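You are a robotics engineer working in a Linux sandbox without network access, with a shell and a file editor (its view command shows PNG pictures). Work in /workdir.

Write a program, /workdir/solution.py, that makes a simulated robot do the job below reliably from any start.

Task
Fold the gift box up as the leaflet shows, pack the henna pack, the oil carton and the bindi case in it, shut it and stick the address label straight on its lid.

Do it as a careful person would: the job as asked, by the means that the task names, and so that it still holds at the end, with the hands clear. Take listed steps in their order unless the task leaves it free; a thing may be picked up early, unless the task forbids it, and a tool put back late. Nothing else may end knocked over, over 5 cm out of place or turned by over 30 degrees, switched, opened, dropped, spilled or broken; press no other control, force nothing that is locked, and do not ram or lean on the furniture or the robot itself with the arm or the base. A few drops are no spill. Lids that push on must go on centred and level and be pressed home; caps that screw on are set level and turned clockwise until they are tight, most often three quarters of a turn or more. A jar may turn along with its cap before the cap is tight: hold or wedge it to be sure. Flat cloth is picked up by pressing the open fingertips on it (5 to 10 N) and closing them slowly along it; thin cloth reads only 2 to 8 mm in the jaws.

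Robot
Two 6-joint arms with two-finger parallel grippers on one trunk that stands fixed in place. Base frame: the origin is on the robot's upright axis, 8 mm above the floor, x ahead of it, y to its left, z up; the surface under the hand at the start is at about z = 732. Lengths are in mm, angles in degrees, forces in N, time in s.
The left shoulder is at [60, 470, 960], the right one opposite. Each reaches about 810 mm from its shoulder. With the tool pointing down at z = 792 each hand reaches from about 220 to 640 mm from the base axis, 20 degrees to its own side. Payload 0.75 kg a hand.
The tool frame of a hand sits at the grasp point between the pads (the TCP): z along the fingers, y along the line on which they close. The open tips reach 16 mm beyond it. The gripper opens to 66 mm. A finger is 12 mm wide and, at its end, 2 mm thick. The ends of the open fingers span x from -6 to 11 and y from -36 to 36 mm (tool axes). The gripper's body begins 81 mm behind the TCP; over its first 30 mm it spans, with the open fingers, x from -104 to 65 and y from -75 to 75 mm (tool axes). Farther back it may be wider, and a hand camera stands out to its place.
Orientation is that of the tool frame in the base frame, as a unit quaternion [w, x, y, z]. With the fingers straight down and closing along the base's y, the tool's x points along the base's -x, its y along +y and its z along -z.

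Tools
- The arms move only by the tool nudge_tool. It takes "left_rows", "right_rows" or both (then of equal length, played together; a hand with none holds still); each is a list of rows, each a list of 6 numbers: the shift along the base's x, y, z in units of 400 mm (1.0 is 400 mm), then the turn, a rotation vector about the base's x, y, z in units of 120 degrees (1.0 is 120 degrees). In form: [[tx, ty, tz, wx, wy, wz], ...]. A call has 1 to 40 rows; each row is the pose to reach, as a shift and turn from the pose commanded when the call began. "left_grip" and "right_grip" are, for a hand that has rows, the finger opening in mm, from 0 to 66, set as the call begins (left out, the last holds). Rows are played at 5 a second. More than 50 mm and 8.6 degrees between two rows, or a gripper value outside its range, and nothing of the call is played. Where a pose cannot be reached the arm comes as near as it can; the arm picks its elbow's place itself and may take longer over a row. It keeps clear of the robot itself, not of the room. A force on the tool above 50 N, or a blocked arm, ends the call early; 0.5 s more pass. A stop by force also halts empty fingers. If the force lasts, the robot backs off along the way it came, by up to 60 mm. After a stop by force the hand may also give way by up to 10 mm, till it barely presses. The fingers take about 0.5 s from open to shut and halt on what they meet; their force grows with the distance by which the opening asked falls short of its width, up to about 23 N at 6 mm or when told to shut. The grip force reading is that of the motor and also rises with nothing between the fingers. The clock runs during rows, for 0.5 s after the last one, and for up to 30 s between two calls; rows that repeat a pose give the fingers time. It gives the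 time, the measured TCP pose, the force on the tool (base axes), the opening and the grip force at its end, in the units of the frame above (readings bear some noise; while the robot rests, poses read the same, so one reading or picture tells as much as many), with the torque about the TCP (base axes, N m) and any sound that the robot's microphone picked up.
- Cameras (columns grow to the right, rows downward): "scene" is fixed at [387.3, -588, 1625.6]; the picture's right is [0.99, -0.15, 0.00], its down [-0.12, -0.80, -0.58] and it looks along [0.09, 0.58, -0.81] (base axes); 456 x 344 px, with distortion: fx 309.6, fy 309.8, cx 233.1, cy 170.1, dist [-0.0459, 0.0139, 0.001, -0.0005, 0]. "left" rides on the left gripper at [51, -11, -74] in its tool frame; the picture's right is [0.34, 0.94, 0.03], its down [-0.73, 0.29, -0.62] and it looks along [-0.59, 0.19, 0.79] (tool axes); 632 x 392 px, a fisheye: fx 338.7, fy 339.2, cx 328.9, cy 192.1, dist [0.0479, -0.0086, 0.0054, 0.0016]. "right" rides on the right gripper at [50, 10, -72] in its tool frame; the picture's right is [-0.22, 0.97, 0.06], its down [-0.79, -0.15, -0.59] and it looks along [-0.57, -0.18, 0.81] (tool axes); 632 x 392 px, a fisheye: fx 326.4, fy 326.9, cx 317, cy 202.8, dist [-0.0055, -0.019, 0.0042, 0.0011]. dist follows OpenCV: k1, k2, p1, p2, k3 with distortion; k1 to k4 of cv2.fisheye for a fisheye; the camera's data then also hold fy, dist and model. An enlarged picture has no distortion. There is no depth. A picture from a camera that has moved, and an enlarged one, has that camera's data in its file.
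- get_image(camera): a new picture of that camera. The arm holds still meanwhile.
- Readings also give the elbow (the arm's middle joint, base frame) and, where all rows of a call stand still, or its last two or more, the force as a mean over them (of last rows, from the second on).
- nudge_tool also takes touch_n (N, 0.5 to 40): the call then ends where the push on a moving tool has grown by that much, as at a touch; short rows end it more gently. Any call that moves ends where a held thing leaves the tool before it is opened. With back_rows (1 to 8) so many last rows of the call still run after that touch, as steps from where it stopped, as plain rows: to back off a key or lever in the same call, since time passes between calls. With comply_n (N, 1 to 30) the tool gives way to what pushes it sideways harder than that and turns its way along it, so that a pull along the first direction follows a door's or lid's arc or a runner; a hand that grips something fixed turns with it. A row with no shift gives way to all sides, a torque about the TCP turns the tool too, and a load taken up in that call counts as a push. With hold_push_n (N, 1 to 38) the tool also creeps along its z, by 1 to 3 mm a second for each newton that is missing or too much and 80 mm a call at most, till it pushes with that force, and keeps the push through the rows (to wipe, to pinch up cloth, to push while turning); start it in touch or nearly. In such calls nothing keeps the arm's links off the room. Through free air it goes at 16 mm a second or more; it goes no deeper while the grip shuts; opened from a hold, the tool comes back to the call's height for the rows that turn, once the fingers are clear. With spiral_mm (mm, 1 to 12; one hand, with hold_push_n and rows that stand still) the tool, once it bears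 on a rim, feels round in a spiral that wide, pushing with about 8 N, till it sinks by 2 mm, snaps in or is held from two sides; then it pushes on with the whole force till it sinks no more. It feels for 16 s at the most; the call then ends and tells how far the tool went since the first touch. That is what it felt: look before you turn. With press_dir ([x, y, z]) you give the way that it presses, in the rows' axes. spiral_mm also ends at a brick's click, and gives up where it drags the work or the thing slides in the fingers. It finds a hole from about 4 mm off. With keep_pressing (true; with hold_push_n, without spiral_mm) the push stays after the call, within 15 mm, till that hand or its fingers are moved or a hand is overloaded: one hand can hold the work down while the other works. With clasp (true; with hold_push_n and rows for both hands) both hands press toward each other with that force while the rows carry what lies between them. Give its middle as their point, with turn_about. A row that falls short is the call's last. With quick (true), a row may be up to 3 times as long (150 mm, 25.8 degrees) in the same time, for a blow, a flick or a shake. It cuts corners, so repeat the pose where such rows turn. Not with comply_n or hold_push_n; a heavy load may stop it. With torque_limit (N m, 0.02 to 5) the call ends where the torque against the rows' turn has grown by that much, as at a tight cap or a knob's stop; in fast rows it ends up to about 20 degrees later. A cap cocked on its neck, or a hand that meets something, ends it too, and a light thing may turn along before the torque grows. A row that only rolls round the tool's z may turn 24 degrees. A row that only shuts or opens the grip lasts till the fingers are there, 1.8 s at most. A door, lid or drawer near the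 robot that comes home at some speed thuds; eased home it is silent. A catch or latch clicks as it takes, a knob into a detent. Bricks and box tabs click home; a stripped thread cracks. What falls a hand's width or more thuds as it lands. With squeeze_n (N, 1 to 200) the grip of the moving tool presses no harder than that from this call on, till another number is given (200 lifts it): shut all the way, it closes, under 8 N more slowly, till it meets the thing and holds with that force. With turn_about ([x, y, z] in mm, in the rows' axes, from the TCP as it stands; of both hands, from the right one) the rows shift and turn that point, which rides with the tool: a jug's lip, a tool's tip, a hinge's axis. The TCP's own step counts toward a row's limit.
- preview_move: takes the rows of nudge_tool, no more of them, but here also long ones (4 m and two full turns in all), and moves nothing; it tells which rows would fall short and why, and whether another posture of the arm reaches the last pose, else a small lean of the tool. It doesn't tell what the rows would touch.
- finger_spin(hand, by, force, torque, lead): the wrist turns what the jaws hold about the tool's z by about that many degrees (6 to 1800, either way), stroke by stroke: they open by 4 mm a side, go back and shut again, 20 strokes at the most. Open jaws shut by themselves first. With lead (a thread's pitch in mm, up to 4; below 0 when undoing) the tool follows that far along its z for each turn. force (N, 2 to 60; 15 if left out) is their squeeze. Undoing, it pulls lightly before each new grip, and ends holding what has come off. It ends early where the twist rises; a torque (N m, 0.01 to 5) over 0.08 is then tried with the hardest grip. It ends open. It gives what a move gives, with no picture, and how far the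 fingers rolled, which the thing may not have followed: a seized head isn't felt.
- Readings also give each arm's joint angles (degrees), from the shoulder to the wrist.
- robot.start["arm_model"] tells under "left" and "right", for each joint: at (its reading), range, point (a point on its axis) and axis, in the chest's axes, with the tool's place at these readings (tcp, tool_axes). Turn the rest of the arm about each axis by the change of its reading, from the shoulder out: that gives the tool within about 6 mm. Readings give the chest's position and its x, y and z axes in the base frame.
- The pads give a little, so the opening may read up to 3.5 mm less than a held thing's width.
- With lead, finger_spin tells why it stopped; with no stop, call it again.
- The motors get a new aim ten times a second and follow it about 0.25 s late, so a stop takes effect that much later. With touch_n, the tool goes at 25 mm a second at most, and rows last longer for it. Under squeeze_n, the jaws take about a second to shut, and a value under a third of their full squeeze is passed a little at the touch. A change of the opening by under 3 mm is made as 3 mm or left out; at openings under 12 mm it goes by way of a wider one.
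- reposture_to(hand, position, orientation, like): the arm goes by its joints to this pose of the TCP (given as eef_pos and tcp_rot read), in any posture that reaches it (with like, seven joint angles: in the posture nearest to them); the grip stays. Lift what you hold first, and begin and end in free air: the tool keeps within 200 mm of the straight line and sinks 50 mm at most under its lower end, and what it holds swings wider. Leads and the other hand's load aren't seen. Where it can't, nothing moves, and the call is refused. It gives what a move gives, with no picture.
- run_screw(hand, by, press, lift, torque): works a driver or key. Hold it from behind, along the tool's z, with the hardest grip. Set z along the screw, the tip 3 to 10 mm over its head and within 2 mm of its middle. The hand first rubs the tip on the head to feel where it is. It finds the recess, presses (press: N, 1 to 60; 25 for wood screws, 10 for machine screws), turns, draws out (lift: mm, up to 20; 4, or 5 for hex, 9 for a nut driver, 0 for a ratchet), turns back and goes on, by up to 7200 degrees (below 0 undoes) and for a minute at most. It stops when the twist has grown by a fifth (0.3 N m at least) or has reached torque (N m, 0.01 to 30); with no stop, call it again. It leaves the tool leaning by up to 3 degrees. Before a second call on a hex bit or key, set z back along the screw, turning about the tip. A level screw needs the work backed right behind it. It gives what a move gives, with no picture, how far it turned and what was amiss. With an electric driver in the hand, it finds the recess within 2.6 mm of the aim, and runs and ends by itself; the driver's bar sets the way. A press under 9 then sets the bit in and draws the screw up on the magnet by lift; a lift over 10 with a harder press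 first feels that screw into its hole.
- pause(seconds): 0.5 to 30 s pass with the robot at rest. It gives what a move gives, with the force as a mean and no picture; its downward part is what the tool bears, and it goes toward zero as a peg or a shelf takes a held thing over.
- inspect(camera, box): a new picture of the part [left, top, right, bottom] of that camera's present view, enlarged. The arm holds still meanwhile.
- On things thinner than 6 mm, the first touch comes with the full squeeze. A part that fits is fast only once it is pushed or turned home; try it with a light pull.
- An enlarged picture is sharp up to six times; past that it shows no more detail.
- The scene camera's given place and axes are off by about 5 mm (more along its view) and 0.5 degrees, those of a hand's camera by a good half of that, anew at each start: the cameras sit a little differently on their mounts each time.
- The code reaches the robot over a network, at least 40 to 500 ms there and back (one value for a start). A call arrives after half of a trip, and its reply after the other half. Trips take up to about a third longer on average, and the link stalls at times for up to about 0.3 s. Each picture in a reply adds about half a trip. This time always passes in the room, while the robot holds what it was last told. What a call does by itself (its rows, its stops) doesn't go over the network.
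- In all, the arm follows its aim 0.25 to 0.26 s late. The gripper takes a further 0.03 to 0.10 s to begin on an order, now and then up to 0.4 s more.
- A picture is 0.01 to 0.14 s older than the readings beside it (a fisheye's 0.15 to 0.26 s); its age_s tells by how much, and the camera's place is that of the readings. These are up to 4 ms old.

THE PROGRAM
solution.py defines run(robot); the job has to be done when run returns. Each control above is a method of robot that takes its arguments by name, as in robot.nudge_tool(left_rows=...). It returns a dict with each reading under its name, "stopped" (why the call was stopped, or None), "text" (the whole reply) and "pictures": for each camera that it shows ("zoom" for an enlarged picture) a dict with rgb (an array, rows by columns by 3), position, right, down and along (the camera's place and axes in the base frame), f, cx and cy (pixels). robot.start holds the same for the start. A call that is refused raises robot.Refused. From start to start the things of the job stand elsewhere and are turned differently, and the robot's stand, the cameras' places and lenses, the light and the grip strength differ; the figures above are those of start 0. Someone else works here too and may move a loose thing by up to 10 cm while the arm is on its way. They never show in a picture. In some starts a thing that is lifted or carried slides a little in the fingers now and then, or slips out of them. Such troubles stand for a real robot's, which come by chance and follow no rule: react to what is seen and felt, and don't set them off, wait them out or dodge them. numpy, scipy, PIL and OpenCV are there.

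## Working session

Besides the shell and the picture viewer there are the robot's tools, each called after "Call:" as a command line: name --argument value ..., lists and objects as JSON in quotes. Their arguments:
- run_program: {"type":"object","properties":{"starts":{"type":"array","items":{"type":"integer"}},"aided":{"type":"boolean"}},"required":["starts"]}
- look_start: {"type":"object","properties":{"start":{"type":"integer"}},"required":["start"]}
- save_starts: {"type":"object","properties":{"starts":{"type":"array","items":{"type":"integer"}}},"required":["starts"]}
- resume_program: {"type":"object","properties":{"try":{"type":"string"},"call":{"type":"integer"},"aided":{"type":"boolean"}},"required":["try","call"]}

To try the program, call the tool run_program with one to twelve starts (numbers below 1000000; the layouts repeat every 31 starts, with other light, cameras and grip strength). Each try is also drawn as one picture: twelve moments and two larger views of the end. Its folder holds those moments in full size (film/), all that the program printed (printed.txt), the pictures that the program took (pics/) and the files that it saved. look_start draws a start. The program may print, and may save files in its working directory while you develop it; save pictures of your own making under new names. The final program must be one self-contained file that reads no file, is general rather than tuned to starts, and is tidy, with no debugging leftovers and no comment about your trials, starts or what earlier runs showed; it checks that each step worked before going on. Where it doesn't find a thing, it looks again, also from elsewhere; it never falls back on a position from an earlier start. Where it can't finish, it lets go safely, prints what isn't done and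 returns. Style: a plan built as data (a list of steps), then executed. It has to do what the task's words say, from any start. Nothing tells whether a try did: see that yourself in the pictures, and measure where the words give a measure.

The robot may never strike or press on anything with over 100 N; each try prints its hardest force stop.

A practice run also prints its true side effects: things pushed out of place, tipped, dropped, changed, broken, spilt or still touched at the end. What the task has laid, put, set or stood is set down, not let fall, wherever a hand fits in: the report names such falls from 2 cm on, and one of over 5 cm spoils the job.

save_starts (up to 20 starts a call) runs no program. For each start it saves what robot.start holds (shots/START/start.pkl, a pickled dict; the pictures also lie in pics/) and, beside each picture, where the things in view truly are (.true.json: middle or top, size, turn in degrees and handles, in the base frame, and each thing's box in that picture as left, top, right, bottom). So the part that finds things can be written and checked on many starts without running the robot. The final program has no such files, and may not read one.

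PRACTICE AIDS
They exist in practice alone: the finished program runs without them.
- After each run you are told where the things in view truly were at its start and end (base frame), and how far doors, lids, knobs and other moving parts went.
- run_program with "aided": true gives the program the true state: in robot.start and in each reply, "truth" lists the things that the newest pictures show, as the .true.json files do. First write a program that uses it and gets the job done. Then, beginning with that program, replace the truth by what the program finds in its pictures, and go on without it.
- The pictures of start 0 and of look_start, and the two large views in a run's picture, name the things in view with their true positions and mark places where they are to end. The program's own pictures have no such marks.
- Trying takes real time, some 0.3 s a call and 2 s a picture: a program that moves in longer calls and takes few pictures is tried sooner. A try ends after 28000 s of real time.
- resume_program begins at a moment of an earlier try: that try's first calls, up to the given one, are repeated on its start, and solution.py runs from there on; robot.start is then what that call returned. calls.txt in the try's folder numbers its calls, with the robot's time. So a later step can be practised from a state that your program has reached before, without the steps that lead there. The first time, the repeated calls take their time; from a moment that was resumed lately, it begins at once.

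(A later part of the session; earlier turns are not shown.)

Call:
resume_program --try "051_start1" --call 370 --aided true

```text
start 1: the program ran to its end; ended at 933 s after 10 calls; force stops 0; side effects: none; picture: runs/052_start1/film.png
truly, at the start (base frame, mm): gift box middle [384.0, 35.0, 745.0], turned -93.0 degrees; henna pack middle [612.0, 349.0, 759.0], turned 135.0 degrees; gift box inside top [388.0, 34.0, 746.0], turned -93.0 degrees; oil carton middle [575.0, 295.0, 761.0], turned 101.0 degrees; bindi case middle [511.0, 272.0, 759.0], turned 57.0 degrees; address label middle [411.0, -401.0, 818.0], turned -70.0 degrees; gift box left inner wall middle [394.0, 208.0, 745.0], turned to -0.0 degrees (shut 90.0, open 0.0); gift box left wall top middle [392.0, 179.0, 745.0], turned to -0.0 degrees (shut 90.0, open 0.0); gift box left outer wall middle [390.0, 149.0, 745.0], turned to -0.0 degrees (shut 90.0, open 0.0); gift box left front ear middle [313.0, 146.0, 745.0], turned to -0.0 degrees (shut 90.0, open 0.0); gift box right front ear middle [301.0, -68.0, 745.0], turned to -0.0 degrees (shut 90.0, open 0.0); gift box left back ear middle [466.0, 137.0, 745.0], turned to 0.0 degrees (shut 90.0, open 0.0); gift box right outer wall middle [377.0, -80.0, 745.0], turned to -0.0 degrees (shut 90.0, open 0.0); gift box right wall top middle [376.0, -110.0, 745.0], turned to -0.0 degrees (shut 90.0, open 0.0); gift box front wall middle [306.0, 39.0, 745.0], turned to 0.0 degrees (shut 90.0, open 0.0); gift box right inner wall middle [374.0, -139.0, 745.0], turned to -0.0 degrees (shut 90.0, open 0.0)
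truly, at the end (base frame, mm): gift box middle [381.0, 16.0, 745.0], turned -92.0 degrees; henna pack middle [410.0, 10.0, 755.0], turned 89.0 degrees; gift box inside top [385.0, 16.0, 746.0], turned -92.0 degrees; oil carton middle [374.0, -15.0, 757.0], turned 87.0 degrees; bindi case middle [367.0, 53.0, 755.0], turned -2.0 degrees; address label middle [411.0, -401.0, 818.0], turned -70.0 degrees; label feeder middle [452.0, -387.0, 781.0], turned -70.0 degrees; gift box left wall top middle [384.0, 101.0, 798.0], turned to 85.7 degrees (shut 90.0, open 0.0); gift board middle [562.0, 313.0, 747.0], turned -58.0 degrees; gift box left outer wall middle [384.0, 105.0, 771.0], turned to 89.5 degrees (shut 90.0, open 0.0); gift box left inner wall middle [384.0, 98.0, 772.0], turned to 93.5 degrees (shut 90.0, open 0.0); gift box left lid wing middle [384.0, 94.0, 776.0], turned to 88.8 degrees (shut 90.0, open 0.0); gift box right wall top middle [377.0, -69.0, 797.0], turned to 92.8 degrees (shut 90.0, open 0.0); gift box right outer wall middle [377.0, -72.0, 771.0], turned to 89.5 degrees (shut 90.0, open 0.0); gift box right inner wall middle [377.0, -65.0, 772.0], turned to 86.4 degrees (shut 90.0, open 0.0); gift box right lid wing middle [378.0, -61.0, 776.0], turned to 88.8 degrees (shut 90.0, open 0.0)
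truly, parts that move: gift box left inner wall turns from 90 (shut) to 0 (open) degrees: -0 at the start, -0 to 93.5 on the way, 93.5 at the end; gift box left wall top turns from 90 (shut) to 0 (open) degrees: -0 at the start, -0 to 85.7 on the way, 85.7 at the end; gift box left outer wall turns from 90 (shut) to 0 (open) degrees: -0 at the start, -0 to 89.5 on the way, 89.5 at the end; gift box left front ear turns from 90 (shut) to 0 (open) degrees: -0 at the start, -0 to 89.4 on the way, 89.4 at the end; gift box right front ear turns from 90 (shut) to 0 (open) degrees: -0 at the start, -0 to -0 on the way, -0 at the end; gift box left back ear turns from 90 (shut) to 0 (open) degrees: 0 at the start, 0 to 89.4 on the way, 89.4 at the end; gift box right outer wall turns from 90 (shut) to 0 (open) degrees: -0 at the start, -0 to 89.5 on the way, 89.5 at the end; gift box right wall top turns from 90 (shut) to 0 (open) degrees: -0 at the start, -0 to 93 on the way, 92.8 at the end
END box[381, 16, 745] y-2 t0 F=89? B=91? lid=91? flap=90? Lfe=89? Lbe=89? Lo=90 Lt=86 Li=94 Lw=89 Rfe=89? Rbe=89? Ro=90 Rt=93 Ri=86 Rw=89
```

```bash
cd /workdir && COLS=2 W=632 ./L 052 140 300 | grep 'label.,\|checkp'
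```

```text
{'name': 'address label', 'centre': [411.0, -401.0, 818.0], 'size': [55.0, 78.0, 0.0], 'yaw': -70.0, 'tilt': 0, 'foot_top_z': [818.0, 819.0]}
== checkpoint seen call 380 t 933 cpu 0 box[381, 16, 745] y-2 t0 F=89? B=91? lid=91? flap=90? Lfe=89? Lbe=89? Lo=90 Lt=86 Li=94 Lw=89 Rfe=89? Rbe=89? Ro=90 Rt=93 Ri=86 Rw=89
```

View /workdir/pics/m.png

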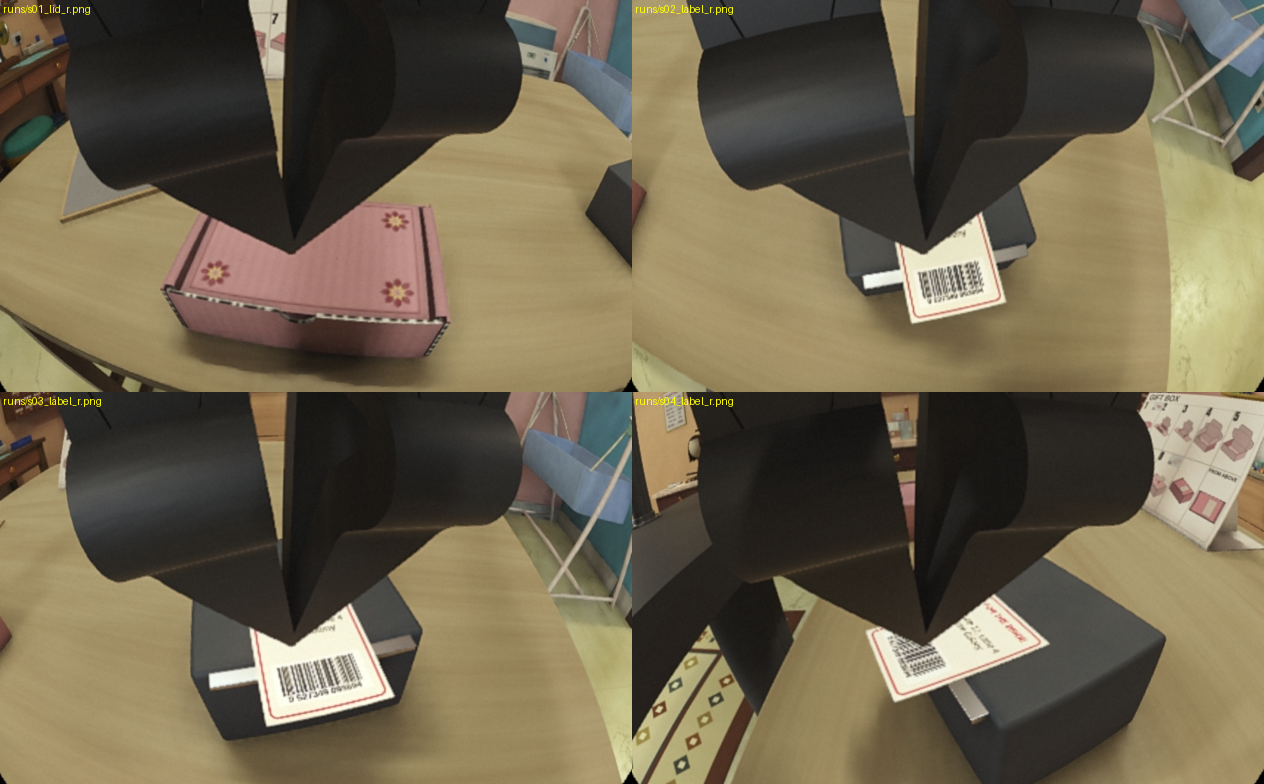

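```bash
cd /workdir && wc -l src/* dev/*.py && cat src/10_geometry.py src/20_motion.py
```

```text
  158 src/10_geometry.py
  159 src/20_motion.py
  149 src/30_vision.py
   40 src/35_model.py
  101 src/40_calibrate.py
  279 src/50_job.py
  125 src/60_pack.py
   25 dev/base0.py
   31 dev/base1.py
   45 dev/blank.py
   18 dev/cam.py
   86 dev/dry.py
   16 dev/e1.py
   27 dev/e2.py
    8 dev/e3.py
   14 dev/e4.py
   16 dev/e5.py
   89 dev/hooks.py
   39 dev/kin.py
   26 dev/lib.py
   55 dev/model.py
   13 dev/stats.py
   20 dev/survey.py
   18 dev/t1.py
    4 dev/t10.py
    7 dev/t11.py
    7 dev/t12.py
   17 dev/t2.py
   27 dev/t3.py
   24 dev/t4.py
   16 dev/t5.py
   10 dev/t6.py
   11 dev/t7.py
   14 dev/t8.py
   18 dev/t9.py
 1712 total
"""Fold a roll-end gift box, pack three gifts in it, shut it and label its lid.

Lengths are in mm and angles in degrees. A pose is a pair (position, rotation matrix).
The box frame has its origin on the table under the middle of the box's floor,
x from the front wall to the back wall, y to the left and z up.
"""
import itertools
import re

import cv2
import numpy as np
from scipy import ndimage as ndi
from scipy.optimize import least_squares
from scipy.spatial.transform import Rotation

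HANDS = ("left", "right")
SIDE = {"left": 1.0, "right": -1.0}
OTHER = {"left": "right", "right": "left"}


class Failed(Exception):
    """A step did not work and cannot be mended."""


# ---------------------------------------------------------------- geometry

def vec(*values):
    return np.array(values, float)


def unit(v):
    return v / np.linalg.norm(v, axis=-1, keepdims=True)


def cos(angle):
    return np.cos(np.radians(angle))


def sin(angle):
    return np.sin(np.radians(angle))


def atan2(y, x):
    return np.degrees(np.arctan2(y, x))


def acos(c):
    return np.degrees(np.arccos(np.clip(c, -1, 1)))


def wrap(angle, period=360.0):
    return (angle + period / 2) % period - period / 2


def rx(a):
    return np.array([[1, 0, 0], [0, cos(a), -sin(a)], [0, sin(a), cos(a)]])


def ry(a):
    return np.array([[cos(a), 0, sin(a)], [0, 1, 0], [-sin(a), 0, cos(a)]])


def rz(a):
    return np.array([[cos(a), -sin(a), 0], [sin(a), cos(a), 0], [0, 0, 1]])


def turn_of(matrix):
    return Rotation.from_matrix(matrix).as_rotvec(degrees=True)


def matrix_of(turn):
    return Rotation.from_rotvec(turn, degrees=True).as_matrix()


def compose(a, b):
    return a[0] + a[1] @ b[0], a[1] @ b[1]


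def invert(a):
    return -a[1].T @ a[0], a[1].T


def apply(pose, points):
    return np.asarray(points, float) @ pose[1].T + pose[0]


def blend(a, b, share):
    return a[0] + share * (b[0] - a[0]), matrix_of(share * turn_of(b[1] @ a[1].T)) @ a[1]


def yaw_of(pose):
    return atan2(pose[1][1, 0], pose[1][0, 0])


UP = vec(0, 0, 1)
DOWN = ry(180)

# ---------------------------------------------------------------- arm kinematics

UPPER_ARM, FOREARM, WRIST_TO_TCP, ELBOW_CRANK = 305.94, 300.0, 199.8, 11.31
TCP_TO_TIP = 16.0
JOINT_LOW = vec(-170, -100, 22, -170, 8, -170)
JOINT_HIGH = vec(170, 68, 174, 170, 123, 170)


def shoulder(hand):
    return vec(60, 470 * SIDE[hand], 960)


def chain(hand, q):
    """The TCP pose, and a point on each joint's axis and that axis."""
    s = -SIDE[hand]
    waist = rz(s * q[0])
    fore = waist @ ry(q[1] + q[2])
    rolled = fore @ rz(s * q[3])
    tool = rolled @ ry(q[4]) @ rz(s * q[5])
    root = shoulder(hand)
    elbow = root + waist @ ry(q[1] + ELBOW_CRANK)[:, 2] * UPPER_ARM
    wrist = elbow + fore[:, 2] * FOREARM
    points = np.array([root, root, elbow, wrist, wrist, wrist])
    axes = np.array([s * UP, waist[:, 1], waist[:, 1], s * fore[:, 2], rolled[:, 1], s * tool[:, 2]])
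    return (wrist + tool[:, 2] * WRIST_TO_TCP, tool), points, axes


def forward(hand, q):
    return chain(hand, q)[0]


def inverse(hand, pose):
    """Joint angles, elbow up, for a TCP pose."""
    s = -SIDE[hand]
    w = pose[0] - pose[1][:, 2] * WRIST_TO_TCP - shoulder(hand)
    bearing, reach = atan2(w[1], w[0]), np.linalg.norm(w)
    lift = acos((UPPER_ARM ** 2 + reach ** 2 - FOREARM ** 2) / (2 * UPPER_ARM * reach))
    bend = acos((reach ** 2 - UPPER_ARM ** 2 - FOREARM ** 2) / (2 * UPPER_ARM * FOREARM))
    upper = atan2(np.hypot(w[0], w[1]), w[2]) - lift - ELBOW_CRANK
    elbow = bend + ELBOW_CRANK
    m = (rz(bearing) @ ry(upper + elbow)).T @ pose[1]
    return vec(s * bearing, upper, elbow, s * atan2(m[1, 2], m[0, 2]), acos(m[2, 2]), s * atan2(m[2, 1], -m[2, 0]))


def gravity_load(hand, q):
    """Rough torque of the arm's own weight on each joint, in N m."""
    (_, tool), points, axes = chain(hand, q)
    root, elbow, wrist = points[0], points[2], points[3]
    links = ((0.8, root + 0.7 * (elbow - root), 2), (0.75, elbow + 0.6 * (wrist - elbow), 3),
             (0.9, wrist + tool @ vec(-12, 0, 90), 6))
    load = np.zeros(6)
    for mass, centre, n in links:
        lever = centre - points[:n]
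        load[:n] += 0.00981 * mass * (lever[:, 0] * axes[:n, 1] - lever[:, 1] * axes[:n, 0])
    return load


def read_pose(reply, hand):
    w, x, y, z = reply[hand + "_tcp_rot"]
    return vec(*reply[hand + "_eef_pos"]), Rotation.from_quat([x, y, z, w]).as_matrix()


# ---------------------------------------------------------------- motion

class Arm:
    """One arm: where its fingertips truly are, and what to command to get them somewhere."""

    SAG = vec(0, -0.15, -0.13, -0.55, -0.4, 0)
    FRICTION = vec(0.28, 0.7, 0.38, 0.1, 0.1, 0.3)
    COMPLIANCE = vec(0.6, 0.21, 0.26, 0.85, 0.5, 1.5)
    push = np.zeros(3)
    lead = np.zeros(6)
    trims = 12

    def __init__(self, hand, reply):
        self.hand = hand
        self.offset, self.flex, self.shift = np.zeros(6), np.zeros(6), np.zeros(3)
        self.sag, self.friction = self.SAG.copy(), self.FRICTION.copy()
        self.heading = np.zeros(6)
        self.history = []
        self.read(reply)
        self.aim = self.q.copy()
        self.command = forward(hand, self.motor_angles(self.q, self.heading))[0], DOWN

    def read(self, reply):
        self.q = inverse(self.hand, read_pose(reply, self.hand))
        self.width = reply[self.hand + "_width"]

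    def tip_at(self, q):
        p, r = forward(self.hand, q + self.offset + self.flex * gravity_load(self.hand, q))
        return p + self.shift + TCP_TO_TIP * r[:, 2], r

    @property
    def tip(self):
        return self.tip_at(self.q)

    @property
    def goal(self):
        return self.tip_at(self.aim)

    def joints_for(self, tip):
        q = inverse(self.hand, (tip[0] - self.shift - TCP_TO_TIP * tip[1][:, 2], tip[1])) - self.offset
        return q - self.flex * gravity_load(self.hand, q - self.flex * gravity_load(self.hand, q))

    def reaches(self, tip):
        q = self.joints_for(tip)
        return bool(np.all(q > JOINT_LOW) and np.all(q < JOINT_HIGH))

    def motor_angles(self, q, heading):
        return q + self.sag * gravity_load(self.hand, q) + self.friction * heading

    def rows_for(self, steps):
        """Rows that lead the joints by their sag, their friction and the push wanted at each pose."""
        origin, rows = self.command, []
        for tip, self.push in steps:
            q = self.joints_for(tip)
            _, points, axes = chain(self.hand, q)
            lead = self.COMPLIANCE * np.sum(np.cross(tip[0] - points, self.push) * axes, 1) / 1000
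            self.heading = np.clip(self.heading + (q + lead - self.aim - self.lead) / 0.1, -1, 1)
            self.aim, self.lead = q, lead
            self.command = forward(self.hand, self.motor_angles(q, self.heading) + lead)
            rows.append(np.r_[(self.command[0] - origin[0]) / 400, turn_of(self.command[1] @ origin[1].T) / 120].tolist())
        return rows

    def halt(self):
        """After a stop the robot commands the pose at which the arm stays where it is."""
        self.command = forward(self.hand, self.q + 0.85 * self.sag * gravity_load(self.hand, self.q))
        self.aim, self.push, self.lead, self.heading, self.trims = self.q, np.zeros(3), np.zeros(6), np.zeros(6), 1

    def trim(self):
        """After a move through free air: correct the command's zero by the running mean of the misses."""
        self.trims += 1
        self.command = blend(self.command, forward(self.hand, self.motor_angles(self.q, self.heading)), 1 / self.trims)

    def remember(self):
        self.history.append((self.command, self.q, self.heading, gravity_load(self.hand, self.q)))

    def learn_servo(self):
        """Fit sag, friction and the command's zero to the moves remembered in free air."""
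        spread = np.r_[[6.0] * 3, [0.3] * 3, 0.001, 0.02, 0.02, 0.1, 0.1, 0.001, 0.3 * self.FRICTION]

        def misfit(x):
            errors = [inverse(self.hand, (p + x[:3], r @ matrix_of(x[3:6]))) - q
                      - (self.SAG + x[6:12]) * load - (self.FRICTION + x[12:]) * heading
                      for (p, r), q, heading, load in self.history]
            return np.r_[(np.array(errors) / vec(0.08, 0.2, 0.2, 0.2, 0.2, 0.2)).ravel(), x / spread]

        x = least_squares(misfit, np.zeros(18), loss="soft_l1", max_nfev=8).x
        self.command = self.command[0] + x[:3], self.command[1] @ matrix_of(x[3:6])
        self.sag, self.friction = self.SAG + x[6:12], self.FRICTION + x[12:]
        self.history = []


class Rig:
    """Both arms and the cameras."""

    def __init__(self, robot):
        self.robot = robot
        self.reply = robot.start
        self.arms = {hand: Arm(hand, robot.start) for hand in HANDS}
        self.mounts = {hand: compose(invert(self.arms[hand].tip), camera_pose(robot.start["pictures"][hand]))
                       for hand in HANDS}

    def spread(self, paths, speed):
        """Each hand's waypoints as one (pose, push) for each row."""
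        tips = {hand: [(self.arms[hand].goal, self.arms[hand].push)] for hand in paths}
        for leg in range(max(len(path) for path in paths.values())):
            ends = {}
            for hand, path in paths.items():
                position, rotation, push = (*path[min(leg, len(path) - 1)], np.zeros(3))[:3]
                ends[hand] = *tips[hand][-1], (position, rotation), push
            count = max(max(np.linalg.norm(b[0] - a[0]) / min(speed / 5, 32), np.linalg.norm(g - f) / 5,
                            np.linalg.norm(turn_of(b[1] @ a[1].T)) / min(speed / 10, 5.5)) for a, f, b, g in ends.values())
            count = max(1, int(np.ceil(count - 1e-3)))
            for hand, (a, f, b, g) in ends.items():
                tips[hand] += [(blend(a, b, t), f + t * (g - f)) for t in np.arange(1, count + 1) / count]
        return {hand: poses[1:] for hand, poses in tips.items()}

    def move(self, paths, speed=100.0, grips=None, dwell=0, **options):
        """Lead the fingertips through (position, rotation[, push]) at `speed` mm/s; two paths go in step.

        Returns all that the robot told meanwhile.
        """
        tips = {hand: poses + poses[-1:] * dwell for hand, poses in self.spread(paths, speed).items()}
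        for hand, poses in tips.items():
            if not all(self.arms[hand].reaches(pose) for pose, _ in poses):
                raise Failed(f"the {hand} hand cannot reach along its path")
        heard = ""
        for first in range(0, len(next(iter(tips.values()))), 40):
            call = {hand + "_rows": self.arms[hand].rows_for(poses[first:first + 40]) for hand, poses in tips.items()}
            call.update({hand + "_grip": float(width) for hand, width in (grips or {}).items() if first == 0})
            heard += self.play(dict(call, **options))
            if self.reply["stopped"]:
                rest = {hand: [(*arm.goal, arm.push)] for hand, arm in self.arms.items()}
                for arm in self.arms.values():
                    arm.halt()
                if "left the tool" not in self.reply["stopped"]:
                    raise Failed("a hand ran into something")
                row = first + int(re.search(r"\d+", self.reply["stopped"]).group())
                rest.update({hand: [(*pose, push) for pose, push in poses[min(row, len(poses)) - 1:]] for hand, poses in tips.items()})
                return heard + self.move(rest, speed, grips, **options)
        return heard

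    def play(self, call):
        self.reply = self.robot.nudge_tool(**call)
        for arm in self.arms.values():
            arm.read(self.reply)
        if "out of reach" in self.reply["text"]:
            raise Failed("a pose was out of reach")
        return self.reply["text"]

    def grip(self, hand, width, **options):
        self.move({hand: [(*self.arms[hand].goal, self.arms[hand].push)]}, grips={hand: width}, dwell=3, **options)
        return self.arms[hand].width

    def look(self, camera):
        picture = self.robot.get_image(camera=camera)["pictures"][camera]
        pose = compose(self.arms[camera].tip, self.mounts[camera]) if camera in HANDS else camera_pose(picture)
        return View(picture, pose)
```

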